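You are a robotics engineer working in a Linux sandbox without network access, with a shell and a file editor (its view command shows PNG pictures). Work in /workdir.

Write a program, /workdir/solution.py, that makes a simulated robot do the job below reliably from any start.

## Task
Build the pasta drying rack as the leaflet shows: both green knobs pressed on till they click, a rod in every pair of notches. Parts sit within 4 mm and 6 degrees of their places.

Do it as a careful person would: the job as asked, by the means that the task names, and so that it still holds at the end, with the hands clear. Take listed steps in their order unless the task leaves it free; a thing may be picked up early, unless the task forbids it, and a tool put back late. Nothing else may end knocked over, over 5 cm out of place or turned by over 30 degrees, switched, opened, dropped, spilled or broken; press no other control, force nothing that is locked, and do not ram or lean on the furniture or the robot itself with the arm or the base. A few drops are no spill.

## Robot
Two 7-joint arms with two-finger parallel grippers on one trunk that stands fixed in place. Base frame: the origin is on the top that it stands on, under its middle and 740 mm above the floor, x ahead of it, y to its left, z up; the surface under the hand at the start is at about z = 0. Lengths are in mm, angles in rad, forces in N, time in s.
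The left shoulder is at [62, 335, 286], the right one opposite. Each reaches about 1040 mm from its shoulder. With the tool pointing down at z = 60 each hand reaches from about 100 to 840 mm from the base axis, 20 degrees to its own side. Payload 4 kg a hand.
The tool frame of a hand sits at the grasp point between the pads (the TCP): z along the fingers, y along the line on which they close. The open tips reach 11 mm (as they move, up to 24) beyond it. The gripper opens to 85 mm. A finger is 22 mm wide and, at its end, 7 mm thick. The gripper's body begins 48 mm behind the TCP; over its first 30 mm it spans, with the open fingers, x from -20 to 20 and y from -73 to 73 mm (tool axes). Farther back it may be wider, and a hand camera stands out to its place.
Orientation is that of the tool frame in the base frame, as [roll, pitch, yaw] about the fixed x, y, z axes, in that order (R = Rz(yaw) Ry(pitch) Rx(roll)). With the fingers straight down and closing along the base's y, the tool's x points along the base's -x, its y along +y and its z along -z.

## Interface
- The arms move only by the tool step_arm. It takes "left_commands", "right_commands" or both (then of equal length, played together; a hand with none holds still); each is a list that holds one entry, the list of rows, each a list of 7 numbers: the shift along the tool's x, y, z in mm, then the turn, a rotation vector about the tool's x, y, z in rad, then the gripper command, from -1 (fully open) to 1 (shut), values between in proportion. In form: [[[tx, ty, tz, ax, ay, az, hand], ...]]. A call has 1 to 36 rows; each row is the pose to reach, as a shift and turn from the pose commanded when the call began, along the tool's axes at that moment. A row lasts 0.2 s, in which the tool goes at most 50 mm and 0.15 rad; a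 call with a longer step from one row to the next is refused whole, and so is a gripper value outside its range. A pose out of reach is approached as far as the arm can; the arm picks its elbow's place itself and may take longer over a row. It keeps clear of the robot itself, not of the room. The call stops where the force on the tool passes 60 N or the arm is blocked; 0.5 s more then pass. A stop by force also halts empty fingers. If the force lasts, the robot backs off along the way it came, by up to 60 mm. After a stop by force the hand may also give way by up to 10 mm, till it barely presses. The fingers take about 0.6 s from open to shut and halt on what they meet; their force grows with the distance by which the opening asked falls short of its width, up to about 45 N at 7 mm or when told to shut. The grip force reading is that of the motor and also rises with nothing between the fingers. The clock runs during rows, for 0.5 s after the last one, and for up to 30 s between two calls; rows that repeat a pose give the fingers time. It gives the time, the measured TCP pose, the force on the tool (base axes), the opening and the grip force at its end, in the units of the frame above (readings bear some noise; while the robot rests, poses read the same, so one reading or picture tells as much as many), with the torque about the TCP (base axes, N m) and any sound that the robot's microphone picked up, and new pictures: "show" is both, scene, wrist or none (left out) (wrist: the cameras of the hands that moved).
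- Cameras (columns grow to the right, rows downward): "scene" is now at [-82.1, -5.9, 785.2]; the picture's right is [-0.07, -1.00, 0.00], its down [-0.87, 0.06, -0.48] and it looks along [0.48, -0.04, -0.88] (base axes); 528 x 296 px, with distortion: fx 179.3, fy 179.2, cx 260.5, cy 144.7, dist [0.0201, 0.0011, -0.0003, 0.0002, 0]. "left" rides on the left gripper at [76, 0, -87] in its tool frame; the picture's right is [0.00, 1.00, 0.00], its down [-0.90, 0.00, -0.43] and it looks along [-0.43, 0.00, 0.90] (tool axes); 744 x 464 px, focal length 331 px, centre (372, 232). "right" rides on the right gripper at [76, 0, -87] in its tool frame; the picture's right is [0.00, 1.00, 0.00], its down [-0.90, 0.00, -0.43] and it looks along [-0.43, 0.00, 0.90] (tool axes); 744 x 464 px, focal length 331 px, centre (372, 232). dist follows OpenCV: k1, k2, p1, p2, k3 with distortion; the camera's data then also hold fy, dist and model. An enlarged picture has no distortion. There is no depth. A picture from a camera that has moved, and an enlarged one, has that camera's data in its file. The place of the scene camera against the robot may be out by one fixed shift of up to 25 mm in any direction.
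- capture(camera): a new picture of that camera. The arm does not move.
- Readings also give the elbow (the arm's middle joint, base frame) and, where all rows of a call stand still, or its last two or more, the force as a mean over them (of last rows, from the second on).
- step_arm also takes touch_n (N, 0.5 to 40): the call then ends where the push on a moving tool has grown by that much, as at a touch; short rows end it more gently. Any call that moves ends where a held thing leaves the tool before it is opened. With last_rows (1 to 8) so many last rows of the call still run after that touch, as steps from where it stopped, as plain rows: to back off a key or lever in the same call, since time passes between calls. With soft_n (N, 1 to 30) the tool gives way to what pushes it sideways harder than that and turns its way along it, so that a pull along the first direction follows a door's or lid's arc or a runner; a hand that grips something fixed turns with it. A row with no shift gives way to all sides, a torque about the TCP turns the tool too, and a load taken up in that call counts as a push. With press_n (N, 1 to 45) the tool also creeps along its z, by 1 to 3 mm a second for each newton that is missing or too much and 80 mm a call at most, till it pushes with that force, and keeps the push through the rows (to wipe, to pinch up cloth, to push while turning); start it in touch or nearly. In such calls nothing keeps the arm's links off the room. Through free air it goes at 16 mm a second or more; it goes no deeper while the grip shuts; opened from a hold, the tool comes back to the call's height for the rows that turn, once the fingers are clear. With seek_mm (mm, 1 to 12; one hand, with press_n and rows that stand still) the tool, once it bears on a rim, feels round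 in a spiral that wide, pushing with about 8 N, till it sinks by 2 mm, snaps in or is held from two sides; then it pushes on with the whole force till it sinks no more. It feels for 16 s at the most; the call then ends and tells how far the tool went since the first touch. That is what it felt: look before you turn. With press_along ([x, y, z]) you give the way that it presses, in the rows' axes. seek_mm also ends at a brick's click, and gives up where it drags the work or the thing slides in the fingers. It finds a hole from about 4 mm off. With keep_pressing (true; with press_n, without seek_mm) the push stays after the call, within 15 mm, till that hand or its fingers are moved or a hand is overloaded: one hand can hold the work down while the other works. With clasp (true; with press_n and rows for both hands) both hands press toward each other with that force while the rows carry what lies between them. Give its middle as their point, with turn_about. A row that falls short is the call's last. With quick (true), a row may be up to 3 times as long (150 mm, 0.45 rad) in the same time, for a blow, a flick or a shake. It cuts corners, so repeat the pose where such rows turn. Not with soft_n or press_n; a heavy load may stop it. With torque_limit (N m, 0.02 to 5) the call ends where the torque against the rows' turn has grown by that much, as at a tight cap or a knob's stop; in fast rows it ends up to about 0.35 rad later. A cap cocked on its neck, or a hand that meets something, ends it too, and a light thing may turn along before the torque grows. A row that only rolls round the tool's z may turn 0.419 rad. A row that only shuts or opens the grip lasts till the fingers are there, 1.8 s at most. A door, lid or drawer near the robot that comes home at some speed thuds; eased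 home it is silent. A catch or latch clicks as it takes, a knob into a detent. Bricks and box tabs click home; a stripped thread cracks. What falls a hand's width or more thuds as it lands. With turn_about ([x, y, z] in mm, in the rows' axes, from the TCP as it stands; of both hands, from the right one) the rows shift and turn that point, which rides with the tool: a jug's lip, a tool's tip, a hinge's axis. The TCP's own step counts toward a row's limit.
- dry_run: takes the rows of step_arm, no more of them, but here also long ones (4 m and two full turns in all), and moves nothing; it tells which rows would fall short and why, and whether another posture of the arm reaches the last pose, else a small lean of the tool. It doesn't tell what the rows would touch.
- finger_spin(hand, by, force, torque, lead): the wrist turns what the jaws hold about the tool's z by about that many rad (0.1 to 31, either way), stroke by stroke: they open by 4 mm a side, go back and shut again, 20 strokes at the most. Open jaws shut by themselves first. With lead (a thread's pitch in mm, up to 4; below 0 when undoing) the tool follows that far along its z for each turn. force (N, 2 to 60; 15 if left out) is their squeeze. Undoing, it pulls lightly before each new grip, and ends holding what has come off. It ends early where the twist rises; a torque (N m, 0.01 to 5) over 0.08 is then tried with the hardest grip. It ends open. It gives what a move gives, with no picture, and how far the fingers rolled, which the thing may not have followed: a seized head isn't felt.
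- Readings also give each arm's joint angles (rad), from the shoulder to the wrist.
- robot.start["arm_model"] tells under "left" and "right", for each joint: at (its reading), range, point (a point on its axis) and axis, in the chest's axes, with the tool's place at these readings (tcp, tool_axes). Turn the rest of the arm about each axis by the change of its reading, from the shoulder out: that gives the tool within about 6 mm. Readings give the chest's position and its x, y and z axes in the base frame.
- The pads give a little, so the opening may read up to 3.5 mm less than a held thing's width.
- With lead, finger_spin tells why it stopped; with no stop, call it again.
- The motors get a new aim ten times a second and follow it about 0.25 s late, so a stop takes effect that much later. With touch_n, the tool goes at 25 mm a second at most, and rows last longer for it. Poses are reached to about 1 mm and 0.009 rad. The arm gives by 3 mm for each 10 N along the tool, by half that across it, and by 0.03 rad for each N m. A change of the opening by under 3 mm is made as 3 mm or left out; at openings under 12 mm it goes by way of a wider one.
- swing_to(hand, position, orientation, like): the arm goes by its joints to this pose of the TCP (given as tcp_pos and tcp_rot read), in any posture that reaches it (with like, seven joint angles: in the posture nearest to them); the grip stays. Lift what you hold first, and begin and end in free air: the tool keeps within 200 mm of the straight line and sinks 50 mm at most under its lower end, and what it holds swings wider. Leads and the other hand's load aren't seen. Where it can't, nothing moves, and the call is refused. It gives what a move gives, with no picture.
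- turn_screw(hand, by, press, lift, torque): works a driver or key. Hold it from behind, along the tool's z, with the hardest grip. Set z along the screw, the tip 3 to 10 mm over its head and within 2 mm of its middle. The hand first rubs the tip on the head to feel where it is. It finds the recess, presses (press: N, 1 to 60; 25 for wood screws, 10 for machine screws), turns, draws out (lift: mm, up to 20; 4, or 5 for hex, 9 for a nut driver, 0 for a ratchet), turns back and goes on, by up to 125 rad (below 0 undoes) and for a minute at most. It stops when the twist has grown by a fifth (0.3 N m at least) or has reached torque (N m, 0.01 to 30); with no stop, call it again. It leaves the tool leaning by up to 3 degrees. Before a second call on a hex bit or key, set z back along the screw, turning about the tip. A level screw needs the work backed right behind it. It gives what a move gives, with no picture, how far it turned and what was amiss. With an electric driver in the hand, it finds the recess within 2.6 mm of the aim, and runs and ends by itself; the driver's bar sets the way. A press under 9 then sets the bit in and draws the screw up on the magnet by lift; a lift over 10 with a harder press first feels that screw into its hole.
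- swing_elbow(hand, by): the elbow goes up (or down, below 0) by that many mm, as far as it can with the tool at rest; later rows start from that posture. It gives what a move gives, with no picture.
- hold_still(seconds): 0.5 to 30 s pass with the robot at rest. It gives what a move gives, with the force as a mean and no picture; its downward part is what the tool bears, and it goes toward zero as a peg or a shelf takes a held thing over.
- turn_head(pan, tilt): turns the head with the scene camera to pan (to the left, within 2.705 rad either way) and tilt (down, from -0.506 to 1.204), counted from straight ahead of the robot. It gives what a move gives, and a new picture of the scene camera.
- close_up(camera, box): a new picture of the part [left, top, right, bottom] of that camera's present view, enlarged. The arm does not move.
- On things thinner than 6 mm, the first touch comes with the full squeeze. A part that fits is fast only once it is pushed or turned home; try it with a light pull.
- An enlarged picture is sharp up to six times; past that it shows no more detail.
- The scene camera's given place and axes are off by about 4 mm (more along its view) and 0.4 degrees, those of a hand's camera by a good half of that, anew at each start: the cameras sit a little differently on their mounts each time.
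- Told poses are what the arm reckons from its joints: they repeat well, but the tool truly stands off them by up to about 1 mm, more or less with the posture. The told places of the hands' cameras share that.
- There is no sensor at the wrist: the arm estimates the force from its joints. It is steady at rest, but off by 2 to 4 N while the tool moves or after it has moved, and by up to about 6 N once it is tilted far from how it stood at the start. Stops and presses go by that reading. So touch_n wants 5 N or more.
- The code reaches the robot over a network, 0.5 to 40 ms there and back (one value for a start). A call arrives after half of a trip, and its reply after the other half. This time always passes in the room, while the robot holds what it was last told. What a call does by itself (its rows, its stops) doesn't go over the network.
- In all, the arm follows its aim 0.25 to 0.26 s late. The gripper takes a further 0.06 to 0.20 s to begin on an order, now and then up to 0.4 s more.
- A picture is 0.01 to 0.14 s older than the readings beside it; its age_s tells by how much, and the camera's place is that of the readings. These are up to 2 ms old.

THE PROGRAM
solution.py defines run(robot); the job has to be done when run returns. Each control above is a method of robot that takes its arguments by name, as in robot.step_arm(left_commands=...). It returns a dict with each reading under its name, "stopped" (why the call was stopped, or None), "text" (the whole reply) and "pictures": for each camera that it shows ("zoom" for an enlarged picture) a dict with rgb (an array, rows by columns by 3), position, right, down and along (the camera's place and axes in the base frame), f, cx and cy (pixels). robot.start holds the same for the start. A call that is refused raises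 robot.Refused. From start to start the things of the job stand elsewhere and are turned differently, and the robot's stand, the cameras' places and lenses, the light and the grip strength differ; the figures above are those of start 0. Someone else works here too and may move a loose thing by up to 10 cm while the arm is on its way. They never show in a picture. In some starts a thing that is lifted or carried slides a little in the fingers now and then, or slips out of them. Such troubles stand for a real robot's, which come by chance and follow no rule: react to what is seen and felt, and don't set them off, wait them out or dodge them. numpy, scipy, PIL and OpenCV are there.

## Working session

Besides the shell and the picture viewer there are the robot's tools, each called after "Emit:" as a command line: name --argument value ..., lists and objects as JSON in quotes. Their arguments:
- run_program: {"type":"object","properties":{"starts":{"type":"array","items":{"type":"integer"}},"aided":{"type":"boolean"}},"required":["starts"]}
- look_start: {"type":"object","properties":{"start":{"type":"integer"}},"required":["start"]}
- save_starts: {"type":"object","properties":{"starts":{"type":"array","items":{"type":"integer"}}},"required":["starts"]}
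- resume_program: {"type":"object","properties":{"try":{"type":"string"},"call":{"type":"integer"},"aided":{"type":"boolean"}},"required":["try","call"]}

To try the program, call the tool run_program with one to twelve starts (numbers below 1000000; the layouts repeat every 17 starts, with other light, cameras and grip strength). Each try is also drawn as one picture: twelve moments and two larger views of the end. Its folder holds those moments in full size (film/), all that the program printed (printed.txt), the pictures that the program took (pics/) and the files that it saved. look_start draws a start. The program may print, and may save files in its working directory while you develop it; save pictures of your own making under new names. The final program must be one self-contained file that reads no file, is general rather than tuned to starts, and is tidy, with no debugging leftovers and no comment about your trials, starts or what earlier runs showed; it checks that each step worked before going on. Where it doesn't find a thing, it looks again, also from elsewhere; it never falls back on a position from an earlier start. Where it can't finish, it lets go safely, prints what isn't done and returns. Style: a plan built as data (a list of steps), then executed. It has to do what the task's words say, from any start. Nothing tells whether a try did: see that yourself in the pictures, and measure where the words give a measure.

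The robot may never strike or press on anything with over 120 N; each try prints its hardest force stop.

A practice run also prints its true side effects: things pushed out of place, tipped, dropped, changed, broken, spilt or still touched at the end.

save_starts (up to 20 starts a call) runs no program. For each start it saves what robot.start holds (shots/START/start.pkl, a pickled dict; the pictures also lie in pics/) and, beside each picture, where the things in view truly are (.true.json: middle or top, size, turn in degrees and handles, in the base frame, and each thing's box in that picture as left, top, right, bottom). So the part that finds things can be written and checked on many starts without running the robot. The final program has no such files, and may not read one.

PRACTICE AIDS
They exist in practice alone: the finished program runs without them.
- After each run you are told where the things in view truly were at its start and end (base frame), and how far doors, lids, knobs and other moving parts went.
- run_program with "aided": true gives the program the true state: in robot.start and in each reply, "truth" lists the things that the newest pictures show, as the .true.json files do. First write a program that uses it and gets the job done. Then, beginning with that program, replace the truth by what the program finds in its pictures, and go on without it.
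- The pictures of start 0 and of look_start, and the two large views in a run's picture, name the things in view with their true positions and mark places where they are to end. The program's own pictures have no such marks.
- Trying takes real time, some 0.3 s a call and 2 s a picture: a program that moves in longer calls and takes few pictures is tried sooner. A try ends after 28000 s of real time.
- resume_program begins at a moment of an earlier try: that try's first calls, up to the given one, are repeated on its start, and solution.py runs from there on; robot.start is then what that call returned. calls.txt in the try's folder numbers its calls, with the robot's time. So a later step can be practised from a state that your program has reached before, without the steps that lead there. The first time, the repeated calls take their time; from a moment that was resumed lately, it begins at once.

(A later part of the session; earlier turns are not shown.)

```bash
cd /workdir && cat src/d_vision.py src/e_search.py
```

```text
# ----------------------------------------------------------------------------
# Pictures, colours and the fitting of shapes to pictures
# ----------------------------------------------------------------------------

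CAMERA_MOUNT = pose((76, 0, -87), np.array([[0, -0.902, -0.4317], [1, 0, 0], [0, -0.4317, 0.902]]))
SPACING = 4.0


def ramp(values, low, high):
    return np.clip((values - low) / (high - low), 0, 1)


def tints(rgb):
    """Redness, yellowness and brightness, on a log scale."""
    log = np.log(np.asarray(rgb, np.float32) + 4)
    return np.stack([log[..., 0] - log[..., 1], log[..., 1] - log[..., 2], log.mean(axis=-1)], axis=-1)


def table_tint(rgb):
    """The tint of the bare table top, which is the commonest bright, yellowish colour in view."""
    values = tints(cv2.GaussianBlur(rgb[:300], (0, 0), 1.5)[::3, ::3]).reshape(-1, 3)
    values = values[values[:, 2] > np.percentile(values[:, 2], 40)]
    centre = np.array([0.16, 0.27, np.median(values[:, 2])])
    for radius in (0.16, 0.12, 0.09, 0.07):
        near = np.linalg.norm(values[:, :2] - centre[:2], axis=1) < radius
        if near.sum() > 50:
            centre = np.median(values[near], axis=0)
    return centre


def likeness(colour, tint):
    """How much tints, taken relative to the table's, look like a material (0 to 1)."""
    red, yellow, light = np.moveaxis(tint, -1, 0)
    if colour == "walnut":
        return ramp(red - 0.6 * np.maximum(yellow, 0), 0.0, 0.09) * ramp(-light, 0.15, 0.4) * ramp(-yellow, -0.35, -0.2)
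    if colour == "green":
        return ramp(-red, 0.24, 0.4) * ramp(yellow, -0.2, -0.05)
    if colour == "brass":
        return ramp(yellow - np.maximum(red, 0), 0.22, 0.42) * ramp(red, -0.25, -0.12)
    if colour == "marble":
        return ramp(-yellow, 0.05, 0.12) * ramp(light, -0.3, -0.05)
    if colour == "beech":
        return ramp(yellow + red, 0.05, 0.17) * ramp(yellow - 0.7 * red, -0.02, 0.05) * ramp(-yellow, -0.6, -0.45)
    return ramp(-np.hypot(red, yellow), -0.14, -0.08) * ramp(light, -0.6, -0.4)


@dataclass(eq=False)
class Camera:
    """A hand camera: the table's tint in its pictures, and how it sits off its told pose."""
    table: np.ndarray
    correction: np.ndarray = field(default_factory=lambda: np.eye(4))


class View:
    """A picture of a hand camera, with the camera's and the tool's pose in the base frame."""

    def __init__(self, picture, width, source):
        axes = np.array([picture["right"], picture["down"], picture["along"]], float).T
        self.told = pose(picture["position"], Rotation.from_matrix(axes).as_matrix())
        self.tool = self.told @ inverse(CAMERA_MOUNT)
        self.source = source
        self.focal = float(picture["f"])
        self.coarseness = np.sqrt(self.focal / 331)
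        self.centre = np.array([picture["cx"], picture["cy"]], float) - 0.5
        self.image = cv2.GaussianBlur(np.asarray(picture["rgb"], np.float32), (0, 0), 0.7)
        self.size = np.array(self.image.shape[1::-1])
        self.gripper = gripper_shape(width)
        DEBUG('view', self, width)
        self.load = []
        self.table = np.r_[source.table[:2], table_brightness(picture["rgb"], source.table)]

    @property
    def camera(self):
        return self.told @ self.source.correction

    def project(self, points):
        return project(self, apply(inverse(self.camera), points))

    def depth(self, points):
        return apply(inverse(self.camera), points)[..., 2]

    def inside(self, pixels, margin=3):
        return ((pixels >= margin) & (pixels <= self.size - 1 - margin)).all(axis=-1)

    def sample(self, pixels):
        grid = np.asarray(pixels, np.float32)
        return cv2.remap(self.image, grid[..., 0], grid[..., 1], cv2.INTER_LINEAR, borderMode=cv2.BORDER_REPLICATE)

    def like(self, colour, rgb=None):
        return likeness(colour, tints(self.image if rgb is None else rgb) - self.table)

    def sees(self, points, others=()):
        """Whether the points are in the picture and hidden neither by the fingers nor by other things."""
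        seen = self.inside(self.project(points)) & (self.depth(points) > 20)
        for shape, place, grow in [(self.gripper, self.tool, 1.2)] + [(o.shape, o.pose, 0.3) for o in [*self.load, *others]]:
            if seen.any():
                back = inverse(place)
                seen[seen] = ~shape.blocks(apply(back, points[seen]), apply(back, self.camera[:3, 3]), grow)
        return seen

    def unhidden(self, things=()):
        """A mask of the picture that leaves out the fingers and the things."""
        mask = np.ones(self.image.shape[:2], np.uint8)
        for shape, place in [(self.gripper, self.tool)] + [(thing.shape, thing.pose) for thing in [*self.load, *things]]:
            for corners in (apply(place, hull) for hull in shape.hulls):
                if self.depth(corners).min() > 5:
                    cv2.fillConvexPoly(mask, cv2.convexHull(np.int32(self.project(corners))), 0)
        return cv2.erode(mask, np.ones((5, 5), np.uint8))


def project(view, local):
    return view.centre + view.focal * local[..., :2] / np.maximum(local[..., 2:], 1.0)


@dataclass
class Trace:
    """Points on the visible edges of one material in one view, and the picture's edges near each."""
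    view: View
    colour: str
    points: np.ndarray
    pixels: np.ndarray
    normals: np.ndarray
    outline: np.ndarray
    scale: np.ndarray
    offsets: np.ndarray = None
    strengths: np.ndarray = None


def trace(view, shape, place, others=()):
    """Where the shape's edges should appear, a Trace for each material. On an outline the normals point outward."""
    to_camera = inverse(view.camera) @ place
    back = inverse(to_camera)
    tracks = []
    for part in shape.parts:
        edges = [part.edges]
        for vertices in part.rounds:
            hull = cv2.convexHull(np.float32(project(view, apply(to_camera, vertices))), returnPoints=False)[:, 0]
            edges.append(np.stack([vertices[hull], vertices[np.roll(hull, -1)]], axis=1))
        edges = np.concatenate(edges)
        counts = np.maximum(np.linalg.norm(edges[:, 1] - edges[:, 0], axis=1) / 0.4, 1).astype(int)
        which = np.repeat(np.arange(len(edges)), counts)
        step = ((edges[:, 1] - edges[:, 0]) / counts[:, None])[which]
        points = edges[which, 0] + step * (np.arange(len(which)) - (np.cumsum(counts) - counts)[which] + 0.5)[:, None]
        local = apply(to_camera, points)
        pixels = project(view, local)
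        along = project(view, apply(to_camera, points + step)) - pixels
        run = np.cumsum(np.minimum(np.linalg.norm(along, axis=1), 50)) // (SPACING * view.coarseness)
        keep = np.flatnonzero((np.diff(run, prepend=0) > 0) & view.inside(pixels) & (local[:, 2] > 20))
        keep = keep[~shape.blocks(points[keep], back[:3, 3], -0.15)]
        keep = keep[view.sees(apply(place, points[keep]), others)]
        if len(keep) < 3:
            continue
        pixels, scale = pixels[keep], view.focal / local[keep, 2]
        normals = unit(along[keep] @ [[0, 1], [-1, 0]])
        covered = []
        for side in (-1, 1):
            probe = pixels + side * normals * np.maximum(1.0, 0.4 * scale)[:, None]
            rays = np.c_[(probe - view.centre) / view.focal, np.ones(len(probe))] * 3000
            covered.append(part.blocks(apply(back, rays), back[:3, 3]))
        normals[covered[1] & ~covered[0]] *= -1
        outline = covered[0] != covered[1]
        shown = outline | (which[keep] < len(part.edges))
        if shown.any():
            tracks.append(Trace(view, part.colour, *(a[shown] for a in (points[keep], pixels, normals, outline, scale))))
    return tracks


def match(track, reach):
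    """Notes the strongest edges of the picture within reach (mm) across each traced point."""
    view = track.view
    span = np.clip(reach * track.scale, 2.5, 50.0)[:, None]
    offsets = np.arange(-np.ceil(span.max()) - 2, np.ceil(span.max()) + 2.1, 0.5)
    grid = track.pixels[:, None] + offsets[None, :, None] * track.normals[:, None]
    sideways = (track.normals @ [[0, 1], [-1, 0]])[:, None] * view.coarseness
    profile = sum(view.sample(grid + k * sideways) for k in (-1.2, 0, 1.2)) / 3
    slope = np.linalg.norm(profile[:, 5:-3] - profile[:, 3:-5], axis=2)
    contrast = slope / (np.linalg.norm(profile[:, 4:-4], axis=2) + 40)
    like = view.like(track.colour, profile)
    border = np.maximum(like[:, :-8] - like[:, 8:], -0.3)
    offsets = offsets[4:-4]
    before, after = np.roll(slope, 1, axis=1), np.roll(slope, -1, axis=1)
    peak = (slope >= before) & (slope > after) & (np.abs(offsets) < span) & view.inside(grid[:, 4:-4], 1)
    strength = peak * ramp(contrast, 0.012, 0.06) * (1 + np.minimum(contrast, 0.3)) * np.where(
        track.outline[:, None], 0.3 + 0.7 * border, 0.35)
    fine = np.clip(0.5 * (before - after) / np.minimum(before - 2 * slope + after, -1e-6), -1, 1)
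    best = np.argsort(-strength, axis=1)[:, :5]
    track.offsets = np.take_along_axis(offsets + 0.5 * fine, best, axis=1)
    track.strengths = np.take_along_axis(strength, best, axis=1)
    return track


def settle(tracks, frames_of, values, sigma, reach, starts=1):
    """The values (prior: zero, within sigma) that best lay the tracks on the pictures' edges, and their spread.

    frames_of(values) gives each track's camera-from-shape pose. The search is begun at so many
    starts, spread over the reach, so that it isn't caught by a neighbouring parallel edge.
    """
    def across(guess):
        return np.concatenate([((project(t.view, apply(frame, t.points)) - t.pixels) * t.normals).sum(axis=1)
                               for t, frame in zip(tracks, frames_of(guess))])

    jac = np.stack([(across(values + step) - across(values - step)) / 0.002 for step in np.diag(sigma * 0.001)], axis=1)
    offsets, strengths, scale = (np.concatenate([getattr(t, name) for t in tracks]).astype(np.float32)
                                 for name in ("offsets", "strengths", "scale"))
    offsets -= across(values)[:, None]
    noise = np.concatenate([np.full(len(t.points), 0.45 * t.view.coarseness) for t in tracks])
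    share = np.concatenate([np.full(len(t.points), (1 + len(t.points) / 30) ** -0.5) for t in tracks])
    outer = (jac[:, :, None] * jac[:, None]).reshape(len(jac), -1)
    eye, here = np.eye(len(values)), values / sigma
    modes = np.linalg.eigh(jac.T @ jac)[1]
    extent = np.minimum(1.0, 0.6 * reach / np.percentile(np.abs(jac @ modes) / scale[:, None] + 1e-9, 98, axis=0))
    changes = (np.random.default_rng(0).normal(size=(starts, len(values))) * extent) @ modes.T
    changes[0] = 0
    for factor in (0.45, 0.3, 0.2, 0.13, 0.08, 0.05, 0.05):
        width = np.maximum(factor * reach * scale, 1.3 * noise).astype(np.float32)
        miss = offsets - (changes @ jac.T).astype(np.float32)[..., None]
        pull = strengths / (1 + (miss / width[:, None]) ** 2) ** 2
        nearest = pull.argmax(axis=2)
        pull = pull.max(axis=2) * share
        weight = pull / noise**2
        normal = (weight @ outer).reshape(-1, *eye.shape) + eye
        wanted = offsets[np.arange(len(offsets)), nearest]
        changes = np.linalg.solve(normal, ((weight * wanted) @ jac - here)[..., None])[..., 0]
    best = np.argmax(pull.sum(axis=1) - 0.5 * ((here + changes) ** 2).sum(axis=1))
    return values + changes[best] * sigma, sigma * np.sqrt(np.diag(np.linalg.inv(normal[best])))


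def search_rounds(reach):
    """The reach (mm) and the number of starts of each round of a fit."""
    rounds = []
    while reach > 1.6:
        rounds.append((reach, 60))
        reach /= 2.2
    return rounds + [(1.5, 12), (0.8, 1)]


@dataclass
class Fit:
    """A fitted pose. found, missed: mm of its edges that the pictures show and lack. length: of its outline alone.
    support: the share of the outline that is found. fill: how much the colour inside is the part's own.
    """
    pose: np.ndarray
    spread: np.ndarray = None
    found: float = 0.0
    missed: float = 0.0
    length: float = 0.0
    support: float = 0.0
    fill: float = 0.0

    @property
    def evidence(self):
        return self.found - 0.8 * self.missed

    @property
    def good(self):
        return self.length > 20 and self.support > (0.65 if self.fill > 0.35 else 0.8)


def fit(shape, start, views, sigma, reach, others=(), frame=None):
    """Fits the shape's pose to the views. sigma: how far it may shift and turn in the frame (default: at its middle)."""
    if frame is None:
        frame = start @ shift(*np.mean(shape.bounds, axis=0))
    sigma, inner = np.asarray(sigma, float), inverse(frame) @ start
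    values, spread = np.zeros(6), sigma

    def placed(guess):
        return frame @ pose(guess[:3], guess[3:]) @ inner

    for width, starts in search_rounds(reach):
        tracks = [match(t, width) for view in views for t in trace(view, shape, placed(values), others)]
        if not tracks:
            return Fit(start, sigma)
        backs = [inverse(t.view.camera) for t in tracks]
        values, spread = settle(tracks, lambda guess: np.array(backs) @ placed(guess), values, sigma, width, starts)
    return judge(shape, placed(values), views, others, spread)


def judge(shape, place, views, others=(), spread=None):
    """How well the views bear out that the shape is at this place."""
    columns = []
    for track in [match(t, 0.8) for view in views for t in trace(view, shape, place, others)]:
        near = np.abs(track.offsets) < np.maximum(1.1, 0.6 * track.scale)[:, None]
        inward = track.pixels - track.normals * np.maximum(2.0, 1.2 * track.scale)[:, None]
        columns.append(np.c_[(near & (track.strengths > 0.08)).any(axis=1), track.outline,
                             SPACING * track.view.coarseness / track.scale,
                             track.view.like(track.colour, track.view.sample(inward[None]))[0]])
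    if not columns or not np.concatenate(columns)[:, 1].any():
        return Fit(place, spread)
    hits, outline, lengths, fills = np.concatenate(columns).T
    outline = outline > 0
    return Fit(place, spread, lengths @ hits, lengths @ (1 - hits), lengths[outline].sum(), hits[outline].mean(), fills[outline].mean())


def table_brightness(rgb, table):
    """The table's brightness in this picture, whose exposure is its own."""
    values = tints(cv2.GaussianBlur(rgb, (0, 0), 1.5)[::4, ::4]).reshape(-1, 3)
    bare = (np.linalg.norm(values[:, :2] - table[:2], axis=1) < 0.07) & (values[:, 2] > table[2] - 0.6)
    return float(np.median(values[bare, 2])) if bare.mean() > 0.03 else table[2]


def exposure_step(view, zoomed, box):
    """How much brighter an enlarged picture is than the part of the view that it shows."""
    left, top, right, bottom = np.round(box).astype(int)
    return float(tints(zoomed.image[::4, ::4])[..., 2].mean() - tints(view.image[top:bottom, left:right])[..., 2].mean())


def calibrate(cameras, views, base, others):
    """Corrects the cameras' poses, and the base's, so that all views agree on the base."""
    sigma = np.r_[5, 5, 0.3, 0.001, 0.001, 0.03, np.tile([2, 2, 2.5, 0.004, 0.004, 0.004], len(cameras))]
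    level = shift(*base.pose[:2, 3]) @ spin(Z, yaw_of(base.pose))
    values = np.r_[np.zeros(6), np.ravel([[*c.correction[:3, 3], *turn_of(c.correction)] for c in cameras])]

    def poses(guess):
        change, *corrections = (pose(six[:3], six[3:]) for six in guess.reshape(-1, 6))
        return level @ change, dict(zip(cameras, corrections))

    def frames_of(guess):
        place, corrections = poses(guess)
        return [inverse(t.view.told @ corrections[t.view.source]) @ place for t in tracks]

    places = [fit(base.shape, level, [view], [5, 5, 3, 0.003, 0.003, 0.02], 9, others).pose for view in views]
    for reach, width in ((1.2, 12), (1.2, 4), (1.5, 1.5), (0.8, 0.8)):
        tracks = [match(t, reach) for view, place in zip(views, places) for t in trace(view, base.shape, place, others)]
        values = settle(tracks, frames_of, values, sigma, width)[0]
        base.pose, corrections = poses(values)
        places = places if width > 4 else [base.pose] * len(views)
        for camera in cameras:
            camera.correction = corrections[camera]
# ----------------------------------------------------------------------------
# Finding things anywhere on the table
# ----------------------------------------------------------------------------

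CELL = 2.5
TABLE_AREA = np.array([(-80.0, -780.0), (660.0, 780.0)])
QUARTER = np.pi / 2
LOW_FLOORS = {"base": [0], "post": [5], "arm": [5], "bar": [5], "knob": [4], "rod": [20, 4]}


@dataclass(eq=False)
class Rest:
    """One way for a thing to lie, how likely it is, and the turns about the vertical that its footprint leaves open."""
    kind: str
    turn: np.ndarray
    odds: float = 1.0
    headings: tuple = (0.0,)

    def placed(self, x, y, floor, heading):
        """The thing's pose with its middle over the point and its lowest point on the floor."""
        shape = SHAPES[self.kind]
        middle = apply(self.turn, np.mean(shape.parts[0].bounds, axis=0))
        bottom = apply(self.turn, np.concatenate(shape.hulls))[:, 2].min()
        return shift(x, y, floor) @ spin(Z, heading) @ shift(-middle[0], -middle[1], -bottom) @ self.turn

    @property
    def size(self):
        return np.ptp(apply(self.turn, np.concatenate(SHAPES[self.kind].parts[0].hulls)), axis=0)


BOTH_WAYS = (0.0, np.pi)
RESTS = [Rest("base", np.eye(4)),
         Rest("post", np.eye(4), 1.0, (0.0, 0.52, 1.05)),
         Rest("post", spin(Y, QUARTER), 0.75, BOTH_WAYS),
         Rest("arm", np.eye(4)),
         Rest("arm", spin(X, QUARTER), 0.75, BOTH_WAYS),
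         Rest("arm", spin(X, np.pi), 0.75),
         Rest("arm", spin(Y, QUARTER), 0.5, tuple(np.arange(12) * np.pi / 6)),
         Rest("bar", np.eye(4)),
         Rest("bar", spin(X, QUARTER), 0.6),
         Rest("knob", np.eye(4)),
         Rest("knob", spin(Y, KNOB_TILT), 0.9, tuple(np.arange(10) * np.pi / 5)),
         Rest("knob", spin(X, np.pi), 0.8),
         Rest("rod", np.eye(4))]


class Overview:
    """Pictures laid together as if seen from straight above."""

    def __init__(self, views, known=()):
        self.views, self.origin = views, TABLE_AREA[0]
        self.size = tuple(((TABLE_AREA[1] - self.origin) / CELL).astype(int))
        self.open = [view.unhidden(known) for view in views]
        self.votes = {}

    def slice(self, colour, height):
        """From -1 to 1 for each cell: whether the pictures show this colour where it would be at this height."""
        if colour not in self.votes:
            self.votes[colour] = [np.dstack([(2 * view.like(colour) - 1) * mask, mask]).astype(np.float32)
                                  for view, mask in zip(self.views, self.open)]
        total = 0
        for view, votes in zip(self.views, self.votes[colour]):
            plane = inverse(view.camera)[:3] @ np.array([[CELL, 0, self.origin[0]], [0, CELL, self.origin[1]], [0, 0, height], [0, 0, 1]])
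            lens = np.array([[view.focal, 0, view.centre[0]], [0, view.focal, view.centre[1]], [0, 0, 1]])
            total = total + cv2.warpPerspective(votes, lens @ plane, self.size, flags=cv2.INTER_LINEAR | cv2.WARP_INVERSE_MAP)
        return total[..., 0] / (total[..., 1] + 0.3)

    def patches(self, colour, heights, length, width, count):
        """The likeliest places (x, y, heading) of patches of this colour and size that stand out from their surroundings."""
        votes = np.mean([self.slice(colour, height) for height in heights], axis=0)
        reach = int(np.hypot(length, width) / 2 / CELL) + 7
        dy, dx = np.mgrid[-reach:reach + 1, -reach:reach + 1] * CELL
        headings = np.arange(0, np.pi, 0.05 if length > 2 * width else 4)
        scores = []
        for heading in headings:
            along, across = dx * np.cos(heading) + dy * np.sin(heading), dy * np.cos(heading) - dx * np.sin(heading)
            outside = np.maximum(np.abs(along) - length / 2, np.abs(across) - width / 2)
            inner, ring = ramp(-outside, 0, CELL), (outside > 4) & (outside < 12)
            kernel = inner / inner.sum() - 0.5 * ring / ring.sum()
            scores.append(cv2.filter2D(votes, -1, kernel.astype(np.float32), borderType=cv2.BORDER_CONSTANT))
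        best, heading = np.max(scores, axis=0), headings[np.argmax(scores, axis=0)]
        found = []
        while len(found) < count and best.max() > 0.25:
            row, column = np.unravel_index(best.argmax(), best.shape)
            found.append((*(self.origin + CELL * np.array([column, row])), heading[row, column]))
            blank = ((float(column), float(row)), (1.3 * length / CELL, (width + 22) / CELL), float(np.degrees(heading[row, column])))
            cv2.fillConvexPoly(best, cv2.boxPoints(blank).astype(np.int32), 0)
        return found


def best_views(views, shape, place, others=(), count=4):
    """The views that show most of the shape."""
    worth = [sum(len(t.points) for t in trace(view, shape, place, others)) for view in views]
    return [views[k] for k in np.argsort(worth)[::-1][:count] if worth[k] > 10]


def same_thing(a, b):
    """Whether two things of one material take up much the same room."""
    if a.shape.parts[0].colour != b.shape.parts[0].colour:
        return False
    near = cdist(*(apply(thing.pose, part_spheres(thing.shape)[:, :3]) * [1, 1, 0.5] for thing in (a, b))) < 17
    return max(near.any(axis=0).mean(), near.any(axis=1).mean()) > 0.5


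def strongest(fits):
    return max(fits, key=lambda result: result.evidence)


def fit_sliding(thing, views, sigma, reach, others=(), frame=None, span=0):
    """Fits a thing and, if it is long, tries it up to span along its length too: little but its ends shows such a move."""
    result = fit(thing.shape, thing.pose, views, sigma, reach, others, frame)
    if not thing.is_long or not span:
        return result
    axis = Thing(thing.kind, result.pose).axis
    slid = strongest(judge(thing.shape, shift(*axis * distance) @ result.pose, views, others)
                     for distance in np.arange(-span, span + 1, 6) if distance)
    slid = fit(thing.shape, slid.pose, views, sigma, 5, others, frame)
    return strongest([result, slid]) if slid.missed < result.missed - 5 else result


def fit_resting(thing, views, others, span=0):
    """Fits a thing that stands or lies on something, keeping it level but for the slope of a long one."""
    frame = shift(*thing.middle) @ spin(Z, thing.heading)
    sigma = [6, 6, 2.5, 0.002, 0.03, 0.08] if thing.is_lying else [6, 6, 2.5, 0.002, 0.002, 0.3]
    return fit_sliding(thing, views, sigma, 9, others, frame, span)


def sightings(views, wanted, known, floors):
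    """Fits of each wanted kind, in each way it can lie, wherever the views show a patch of its colour and size."""
    overview = Overview(views, known)
    for rest in (rest for rest in RESTS if wanted.get(rest.kind)):
        shape, (length, width, height) = SHAPES[rest.kind], rest.size
        for floor in floors[rest.kind]:
            heights = floor + height * np.array([0.25, 0.5, 0.75] if height > 50 else [0.6])
            for x, y, heading in overview.patches(shape.parts[0].colour, heights, length, width, wanted[rest.kind] + 3):
                starts = [rest.placed(x, y, floor, heading + turn) for turn in rest.headings]
                chosen = best_views(views, shape, starts[0], known)
                for start in starts if chosen else ():
                    yield rest, fit_resting(Thing(rest.kind, start), chosen, known)


def search(views, wanted, known, floors, shunned):
    """Up to so many things of each kind that the views show, other than the known and the shunned ones."""
    merit = {}
    for rest, result in sorted(sightings(views, wanted, known, floors), key=lambda s: -s[0].odds * s[1].evidence):
        thing = Thing(rest.kind, result.pose)
        if result.support > 0.55 and result.fill > 0.3 and not any(same_thing(thing, other) for other in [*known, *shunned, *merit]):
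            merit[thing] = result.support + 0.5 * rest.odds
            DEBUG('sight', thing, result)
    ranked = sorted(merit, key=merit.get, reverse=True)
    return [thing for kind, count in wanted.items() for thing in [t for t in ranked if t.kind == kind][:count]]


def find_leaflet(views):
    """The leaflet, which leans back from a long white strip on the table; None if it isn't seen."""
    shape, fits = SHAPES["leaflet"], [Fit(None)]
    for x, y, heading in Overview(views).patches("marble", [3], 420, 14, 4):
        away = heading + (np.pi if x * np.sin(heading) - y * np.cos(heading) > 0 else 0)
        foot = shift(x, y) @ spin(Z, away) @ shift(y=-6)
        fits.append(fit(shape, foot @ spin(X, np.pi / 3), views, [15, 8, 1, 0.02, 0.002, 0.04], 14, frame=foot))
    best = strongest(fits)
    DEBUG('fit', 'leaflet', best)
    return Thing("leaflet", best.pose) if best.support > 0.4 else None


def first_base(cameras, views):
    """The base, with the cameras calibrated on it; None if it isn't seen."""
    before = [camera.correction for camera in cameras]
    for _, result in sorted(sightings(views, {"base": 1}, (), LOW_FLOORS), key=lambda item: -item[1].evidence)[:2]:
        base = Thing("base", result.pose)
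        calibrate(cameras, views, base, ())
        verdict = judge(base.shape, base.pose, views)
        DEBUG('fit', 'base', verdict)
        if verdict.support > 0.6:
            return base
        for camera, correction in zip(cameras, before):
            camera.correction = correction
    return None
```

```bash
cd /workdir && cat src/h_plan.py src/i_workshop.py
```

```text
# ----------------------------------------------------------------------------
# How each kind of part is handled, and the plan
# ----------------------------------------------------------------------------


@dataclass(eq=False)
class Grasp:
    """The pads close along the frame's y over the point (x, z), the finger tips reaching depth beyond it.

    A grasp that is not final serves only to set the part down in a better way.
    """
    point: tuple
    depth: float
    width: float
    lean: float = 0.0
    cost: float = 0.0
    final: bool = True
    frame: np.ndarray = field(default_factory=lambda: np.eye(4))

    @property
    def tool(self):
        """The tool's pose in the part's frame."""
        return (self.frame @ shift(self.point[0], 0, self.point[1]) @ TOOL_DOWN @ spin(Y, self.lean)
                @ shift(z=self.depth - fingertip(self.width)))

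    @property
    def opening(self):
        return self.width + 13

    @property
    def release(self):
        return self.width + 9


def stick_grasps(width, height):
    """Grasps of a stick from each of its four sides: slanting near an end, or from above at several places."""
    ways = [(92, 15, 0.87, 1.0), *((x, 11 + 10 * abs(lean), lean, 0.5 + abs(x) / 90 + 2 * abs(lean))
                                   for x in (0, -80, 80) for lean in (0, -0.4, 0.4))]
    return [Grasp((x, above - high / 2), 8, wide, lean, cost, False, shift(z=height / 2) @ spin(X, k * QUARTER))
            for x, above, lean, cost in ways for k, (wide, high) in enumerate([(width, height), (height, width)] * 2)]


def side_grasps(heights, width, tilt):
    """Grasps from above of a part that ought to stand but lies, tilted by that much."""
    return [Grasp((0, z), 7 - 6 * abs(lean), width, side * (tilt + lean), 0.5 + 2 * abs(lean) + (z != heights[0]), False)
            for z in heights for side in (-1, 1) for lean in (0, -0.3, 0.3)]


@dataclass
class Handling:
    """grasps: the ways to hold a part. symmetries: the moves that leave it as it is.
    entry: how far above its seat it meets its mates. play: how far off it may be and still go in.
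    far_looks (any one), near_look: where it is held (toward the camera, aside, above the seat) for the
    camera to see it and its mates. marks: its own points that are looked at closely.
    rests: how to set it down, the better way first, each with the grasp that takes it up again.
    lift: how far it is lifted straight up. push: the force by which it is felt to be home.
    drop: from how far above its seat it is let go instead.
    """
    grasps: list
    symmetries: list
    entry: float
    play: float
    far_looks: list
    near_look: tuple
    marks: list
    rests: list
    lift: float = 62.0
    push: float = 10.0
    drop: float = 0.0


def turns(count):
    return [spin(Z, 2 * np.pi * k / count) for k in range(count)]


UPRIGHT, ON_END = np.eye(4), spin(Y, -QUARTER)
POST_GRASPS = [Grasp((0, 190), 9, 24), Grasp((0, 190), 9, 24, 0.26, 1.0), Grasp((0, 190), 9, 24, -0.26, 0.8),
               Grasp((0, 188), 9, 24, -0.44, 1.6), Grasp((-3, 180), 7, 24, -0.61, 2.5),
               *side_grasps((110, 40, 175), 24, QUARTER), Grasp((-3, 140), 8, 24, -0.8, 1.0, False)]
ARM_GRASPS = [Grasp((0, 13), 8.6, 22), Grasp((57, 13), 8.6, 22, 0, 0.5), Grasp((92, 13), 8.6, 22, 0, 1.8),
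              *(Grasp((x, 13), 7, 22, lean, 1.2 + x / 60) for x in (0, 57, 92) for lean in (-0.35, 0.35))]
BAR_GRASPS = [Grasp((-30, 6), 3.4, 22), Grasp((-60, 6), 3.4, 22, 0, 0.8), Grasp((-30, 6), 1, 22, 0.3, 2.5),
              Grasp((-30, 6), 1, 22, -0.3, 2.5)]
KNOB_GRASPS = [Grasp((0, 20), 13.6, 25), Grasp((0, 20), 11, 25, 0.35, 1.5), Grasp((0, 20), 11, 25, -0.35, 1.5),
               *side_grasps((19.5,), 25, KNOB_TILT), Grasp((0, 3), 4.5, 18, -2.18, 1.0, False),
               *(Grasp((0, 0), 3, KNOB_HEIGHT, 0, 3.0, False, shift(z=13) @ spin(X, side * QUARTER)) for side in (-1, 1)),
               Grasp((-2.6, 18), 7, 25, -0.61, 1.0, False)]
ROD_GRASPS = [Grasp((-50, 0), 12, 12), Grasp((-50, 0), 4.5, 12, 0, 1.5), Grasp((-70, 0), 4.5, 12, 0, 2.0),
              *(Grasp((-50, 0), 1.8, 12, lean, 4.0) for lean in (-0.3, 0.3)),
              *(Grasp((x, 0), 4.5, 12, 0, 0.5 + abs(x) / 90, False) for x in (0, -105, 50, 105))]
HANDLING = {
    "post": Handling(POST_GRASPS, turns(4), entry=30, play=2.0, far_looks=[(-15, 25, 75), (-15, -25, 75)], near_look=(0, 0, 45),
                     marks=[(0, 0, 0), (0, 0, 60)], rests=[(UPRIGHT, POST_GRASPS[0]), (spin(Y, QUARTER), POST_GRASPS[-1])]),
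    "arm": Handling(ARM_GRASPS + stick_grasps(22, ARM_HEIGHT), turns(2), entry=49.5, play=2.0,
                    far_looks=[(0, -35, 85)], near_look=(0, 32, 62), marks=[(-30, 0, 26), (0, 0, 26)],
                    rests=[(UPRIGHT, ARM_GRASPS[1]), (ON_END, stick_grasps(22, ARM_HEIGHT)[0])]),
    "bar": Handling(BAR_GRASPS + stick_grasps(22, BAR_HEIGHT),
                    turns(2) + [turn @ shift(z=BAR_HEIGHT) @ spin(X, np.pi) for turn in turns(2)], entry=23.5, play=1.3,
                    far_looks=[(-190, -28, 55), (-110, -55, 60), (-40, -80, 120), (-40, 80, 120)], near_look=(0, 28, 36), marks=[(-120, 0, 12), (-95, 0, 12)],
                    rests=[(UPRIGHT, BAR_GRASPS[0]), (ON_END, stick_grasps(22, BAR_HEIGHT)[0])], push=8.0),
    "knob": Handling(KNOB_GRASPS, turns(24), entry=11, play=1.2, far_looks=[(-60, 0, 48)], near_look=(0, 0, 39),
                     marks=[(0, 0, 5), (0, 0, 21)], rests=[(UPRIGHT, KNOB_GRASPS[0]), (spin(Y, KNOB_TILT), KNOB_GRASPS[-1])], lift=35.0, push=6.0),
    "rod": Handling(ROD_GRASPS, [turn @ spin(X, roll) for roll in (0, -0.25, 0.25, -0.5, 0.5) for turn in turns(2)], entry=10, play=2.0,
                    far_looks=[(-190, 0, 65), (-90, 0, 90), (0, -80, 140), (0, 80, 140)], near_look=(0, 0, 40),
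                    marks=[(-135, 0, 0), (-110, 0, 0)], rests=[(UPRIGHT, ROD_GRASPS[1])], lift=85.0, push=6.0, drop=2.5),
}


@dataclass
class Step:
    """A part of this kind goes to this point of its mate, or midway between these points of its two mates."""
    name: str
    kind: str
    mates: tuple
    point: tuple
    turn: float = 0.0
    clicks: bool = False

    def mouths(self, built):
        """Where the part first meets each mate."""
        return np.array([apply(built[mate].pose, self.point + HANDLING[self.kind].entry * Z) for mate in self.mates])

    def goal(self, built):
        mouths = self.mouths(built)
        heading = yaw_of(built["base"].pose) if len(mouths) == 1 else np.arctan2(*(mouths[1] - mouths[0])[1::-1])
        return shift(*mouths.mean(axis=0) - HANDLING[self.kind].entry * Z) @ spin(Z, heading + self.turn)


# The rods go to the two sides by turns, so that the rack stays balanced.
PLAN = [
    Step("post 1", "post", ("base",), (-POST_SPAN, 0, SLAB_TOP)),
    Step("post 2", "post", ("base",), (POST_SPAN, 0, SLAB_TOP)),
    Step("arm 1", "arm", ("post 1",), (0, 0, SHOULDER), turn=QUARTER),
    Step("arm 2", "arm", ("post 2",), (0, 0, SHOULDER), turn=QUARTER),
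    Step("tie bar", "bar", ("post 1", "post 2"), (0, 0, SHOULDER + ARM_HEIGHT)),
    Step("knob 1", "knob", ("post 1",), (0, 0, SHOULDER + ARM_HEIGHT + BAR_HEIGHT + 0.5), clicks=True),
    Step("knob 2", "knob", ("post 2",), (0, 0, SHOULDER + ARM_HEIGHT + BAR_HEIGHT + 0.5), clicks=True),
    *(Step(f"rod {number}", "rod", ("arm 1", "arm 2"), (notch, 0, NOTCH_FLOOR + ROD_RADIUS))
      for number, notch in enumerate(sorted(NOTCHES, key=abs), 1)),
]
# ----------------------------------------------------------------------------
# Keeping track of where everything is
# ----------------------------------------------------------------------------

# Where the left hand looks from (x, y, z, heading); the right hand mirrors it.
VANTAGES = [(300, 560, 380, 1.57), (410, 350, 370, 1.57), (400, 330, 380, 0), (250, 130, 380, 1.0), (400, 90, 370, -1.57)]
MORE_VANTAGES = [(450, 600, 400, 0.6), (330, 450, 420, -0.7), (470, 180, 400, 0.3), (150, 60, 420, 0.5), (330, 0, 430, -2.2)]
RACK_TOP = SLAB_TOP + SHOULDER + ARM_HEIGHT
HIGH_FLOORS = {"post": [24], "arm": [24, RACK_TOP], "bar": [24, RACK_TOP], "knob": [24, RACK_TOP + 6], "rod": [34, RACK_TOP - 5]}


class Workshop(Arms):
    """The arms, with what they know of the rack and of the loose parts."""

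    def __init__(self, robot):
        super().__init__(robot)
        self.built = {}
        self.views = []
        self.bare = None
        self.doubted = []

    def loose(self, kind):
        taken = [*self.built.values(), *(hand.held for hand in self.hands)]
        return [thing for thing in self.things if thing.kind == kind and thing not in taken]

    def missing(self):
        """How many parts of each kind are unaccounted for."""
        counts = {kind: sum(step.kind == kind for step in PLAN) - sum(t.kind == kind for t in self.things) for kind in HANDLING}
        return {kind: count for kind, count in counts.items() if count > 0}

    def around(self, *ignored):
        """The things that may hide another in a picture."""
        held = [hand.held for hand in self.hands]
        return [thing for thing in self.obstacles(*ignored, *held) if thing.kind not in ("unseen", "wall")]

    def bareness(self, points):
        """Up to 1: how surely the table is bare round each of the points, less near its ends."""
        cells = np.clip((points[..., :2] - TABLE_AREA[0]) // CELL, 0, np.subtract(self.bare.shape[::-1], 1)).astype(int)
        return self.bare[cells[..., 1], cells[..., 0]] - 2 * ramp(np.abs(points[..., 1]), 500, 750)

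    def look(self, hand, *targets, margin=14.0):
        """A picture, and an enlarged one of each set of points that it shows."""
        view = hand.look()
        zooms = [hand.zoom(view, points, margin) for points in targets]
        return [view] + [zoom for zoom in zooms if zoom is not None]

    def tour(self, vantages):
        """Pictures from the vantage points of both hands."""
        views = []
        for hand in sorted(self.hands, key=lambda hand: (hand.held is not None, hand.side)):
            self.park(self.other(hand))
            rise = max((self.load(hand)[:, 2:].sum(axis=1)).max() - 60, 0)
            for x, y, z, heading in vantages if hand.side > 0 else vantages[::-1]:
                hand.opening = 0 if hand.held else 24
                try:
                    self.travel(hand, tool_down((x, y * hand.side, z + rise), heading * hand.side))
                except Trouble:
                    continue
                views.append(hand.look())
                views[-1].load = [Thing(hand.held.kind, hand.pose @ hand.grip)] if hand.held else []
        return views

    def circle(self, hand, height, shares):
        """Pictures from above the base, the wrist turned by these shares of its range."""
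        self.park(self.other(hand))
        middle, views = (*self.built["base"].pose[:2, 3], height), []
        poses = np.array([tool_down(middle, heading) @ shift(x=-15) for heading in np.arange(-np.pi, np.pi, 0.26)])
        cost, joints = self.rate(hand, poses[:, None], hand.opening, (), 0)
        cost[self.room(hand, joints) < TRAVEL_MARGIN] = np.inf
        usable = [k for k in np.argsort(joints[:, 6]) if cost[k] < cost.min() + 1.5]
        for k in dict.fromkeys(usable[round(share * (len(usable) - 1))] for share in shares if usable):
            with suppress(Trouble):
                self.travel(hand, poses[k], joints[k])
                views.append(hand.look())
        return views

    def survey(self):
        """Finds everything anew; where something isn't seen, looks from other places too."""
        views = []
        for hand in self.hands:
            if len(self.built) > 1 and not hand.held:
                hand.opening = 24
                views += self.circle(hand, 480, (0.3, 0.7))
        for vantages in (VANTAGES, MORE_VANTAGES):
            self.views = views = views + self.tour(vantages)
            if self.find_base():
                self.find_fixtures()
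                self.find_rack()
                self.find_loose(self.doubted)
                if not self.missing():
                    return
        if not self.built:
            raise Trouble("the base isn't seen")
        self.find_loose()

    def find_base(self):
        """Finds the base; what is built on it goes along. Returns whether it is seen."""
        if not self.built:
            base = first_base([hand.camera for hand in self.hands], self.views)
            self.built = {"base": base} if base else {}
            return base is not None
        base, *parts = self.built.values()
        places = [base.pose] + [result.pose for _, result in sightings(self.views, {"base": 1}, (), LOW_FLOORS)]
        trials = []
        for place in places:
            place = place if abs(wrap(yaw_of(place) - yaw_of(base.pose))) < QUARTER else place @ spin(Z, np.pi)
            level = shift(*place[:2, 3]) @ spin(Z, yaw_of(place))
            moved = [Thing(part.kind, level @ inverse(base.pose) @ part.pose) for part in parts]
            trials.append(fit(base.shape, level, self.views, [5, 5, 0.3, 0.001, 0.001, 0.03], 7, moved))
        best = strongest(trials)
        DEBUG('fit', 'base again', best)
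        if best.support < 0.5:
            return False
        change = best.pose @ inverse(base.pose)
        for thing in self.built.values():
            thing.pose = change @ thing.pose
        return True

    def find_fixtures(self):
        """Forgets where the parts were, and finds the leaflet and the bare table."""
        self.bare = cv2.erode(cv2.blur(Overview(self.views).slice("table", 0), (5, 5)), np.ones((25, 25)))
        leaflet = find_leaflet(self.views)
        kept = ("wall", "holder") if leaflet else ("wall", "holder", "leaflet")
        self.things = [thing for thing in self.things if thing.kind in kept]
        self.things += filter(None, [leaflet, self.built["base"], *(hand.held for hand in self.hands)])

    def find_rack(self):
        """Finds the parts that are in their places, or nearly."""
        for step in PLAN:
            expected = self.built.pop(step.name, None)
            if all(mate in self.built for mate in step.mates):
                part, others = Thing(step.kind, step.goal(self.built)), list(self.built.values())
                views = best_views(self.views, part.shape, part.pose, others)
                if expected and not views:
                    self.built[step.name] = part
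                if step.name in self.built or self.inspect(step, part, views, others, 0.42 if expected else 0.7):
                    self.things.append(part)

    def inspect(self, step, part, views, others, enough):
        """Looks for the part in the step's place and counts it as built if it sits well. Returns whether it is seen."""
        goal = step.goal(self.built)
        result = fit_sliding(Thing(part.kind, goal), views, [3, 3, 1.5, 0.01, 0.02, 0.04], 5, others, span=30 * (part.kind == "rod"))
        DEBUG('fit', 'inspect ' + step.name, result, Thing(part.kind, goal), views, others)
        if result.length < 20 or result.support < enough or result.fill < 0.2:
            return False
        part.pose, error = result.pose, inverse(goal) @ result.pose
        aside = abs(error[0, 3]) if part.kind == "rod" else 0
        if aside < 3 and error[2, 3] < 5 and error[2, 2] > np.cos(0.09):
            self.built[step.name] = part
        return True

    def find_loose(self, shunned=()):
        """Finds the missing parts, on the table or on the rack, but not in the places of the shunned ones."""
        for floors in (LOW_FLOORS, HIGH_FLOORS):
            if self.missing():
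                self.things += search(self.views, self.missing(), self.around(), floors, shunned)
        if not any(thing.kind == "holder" for thing in self.things):
            self.things += [Thing("holder", shift(z=BOARD_TOP - post.bottom) @ post.pose) for post in self.loose("post") if post.axis[2] > 0.9]
        DEBUG('things', self)

    def tune_cameras(self):
        """Calibrates the hand cameras finely, on the base seen from close by and from several sides."""
        base = self.built["base"]
        views = [view for hand in self.hands for view in self.circle(hand, 190, (0, 0.33, 0.67, 1))]
        if fit(base.shape, base.pose, views, [3, 3, 0.3, 0.001, 0.001, 0.02], 5, self.around(base)).support < 0.5:
            raise Trouble("the base isn't where it was")
        calibrate([hand.camera for hand in self.hands], self.views + views, base, self.around(base))
        DEBUG('cameras', self, self.views + views)
```

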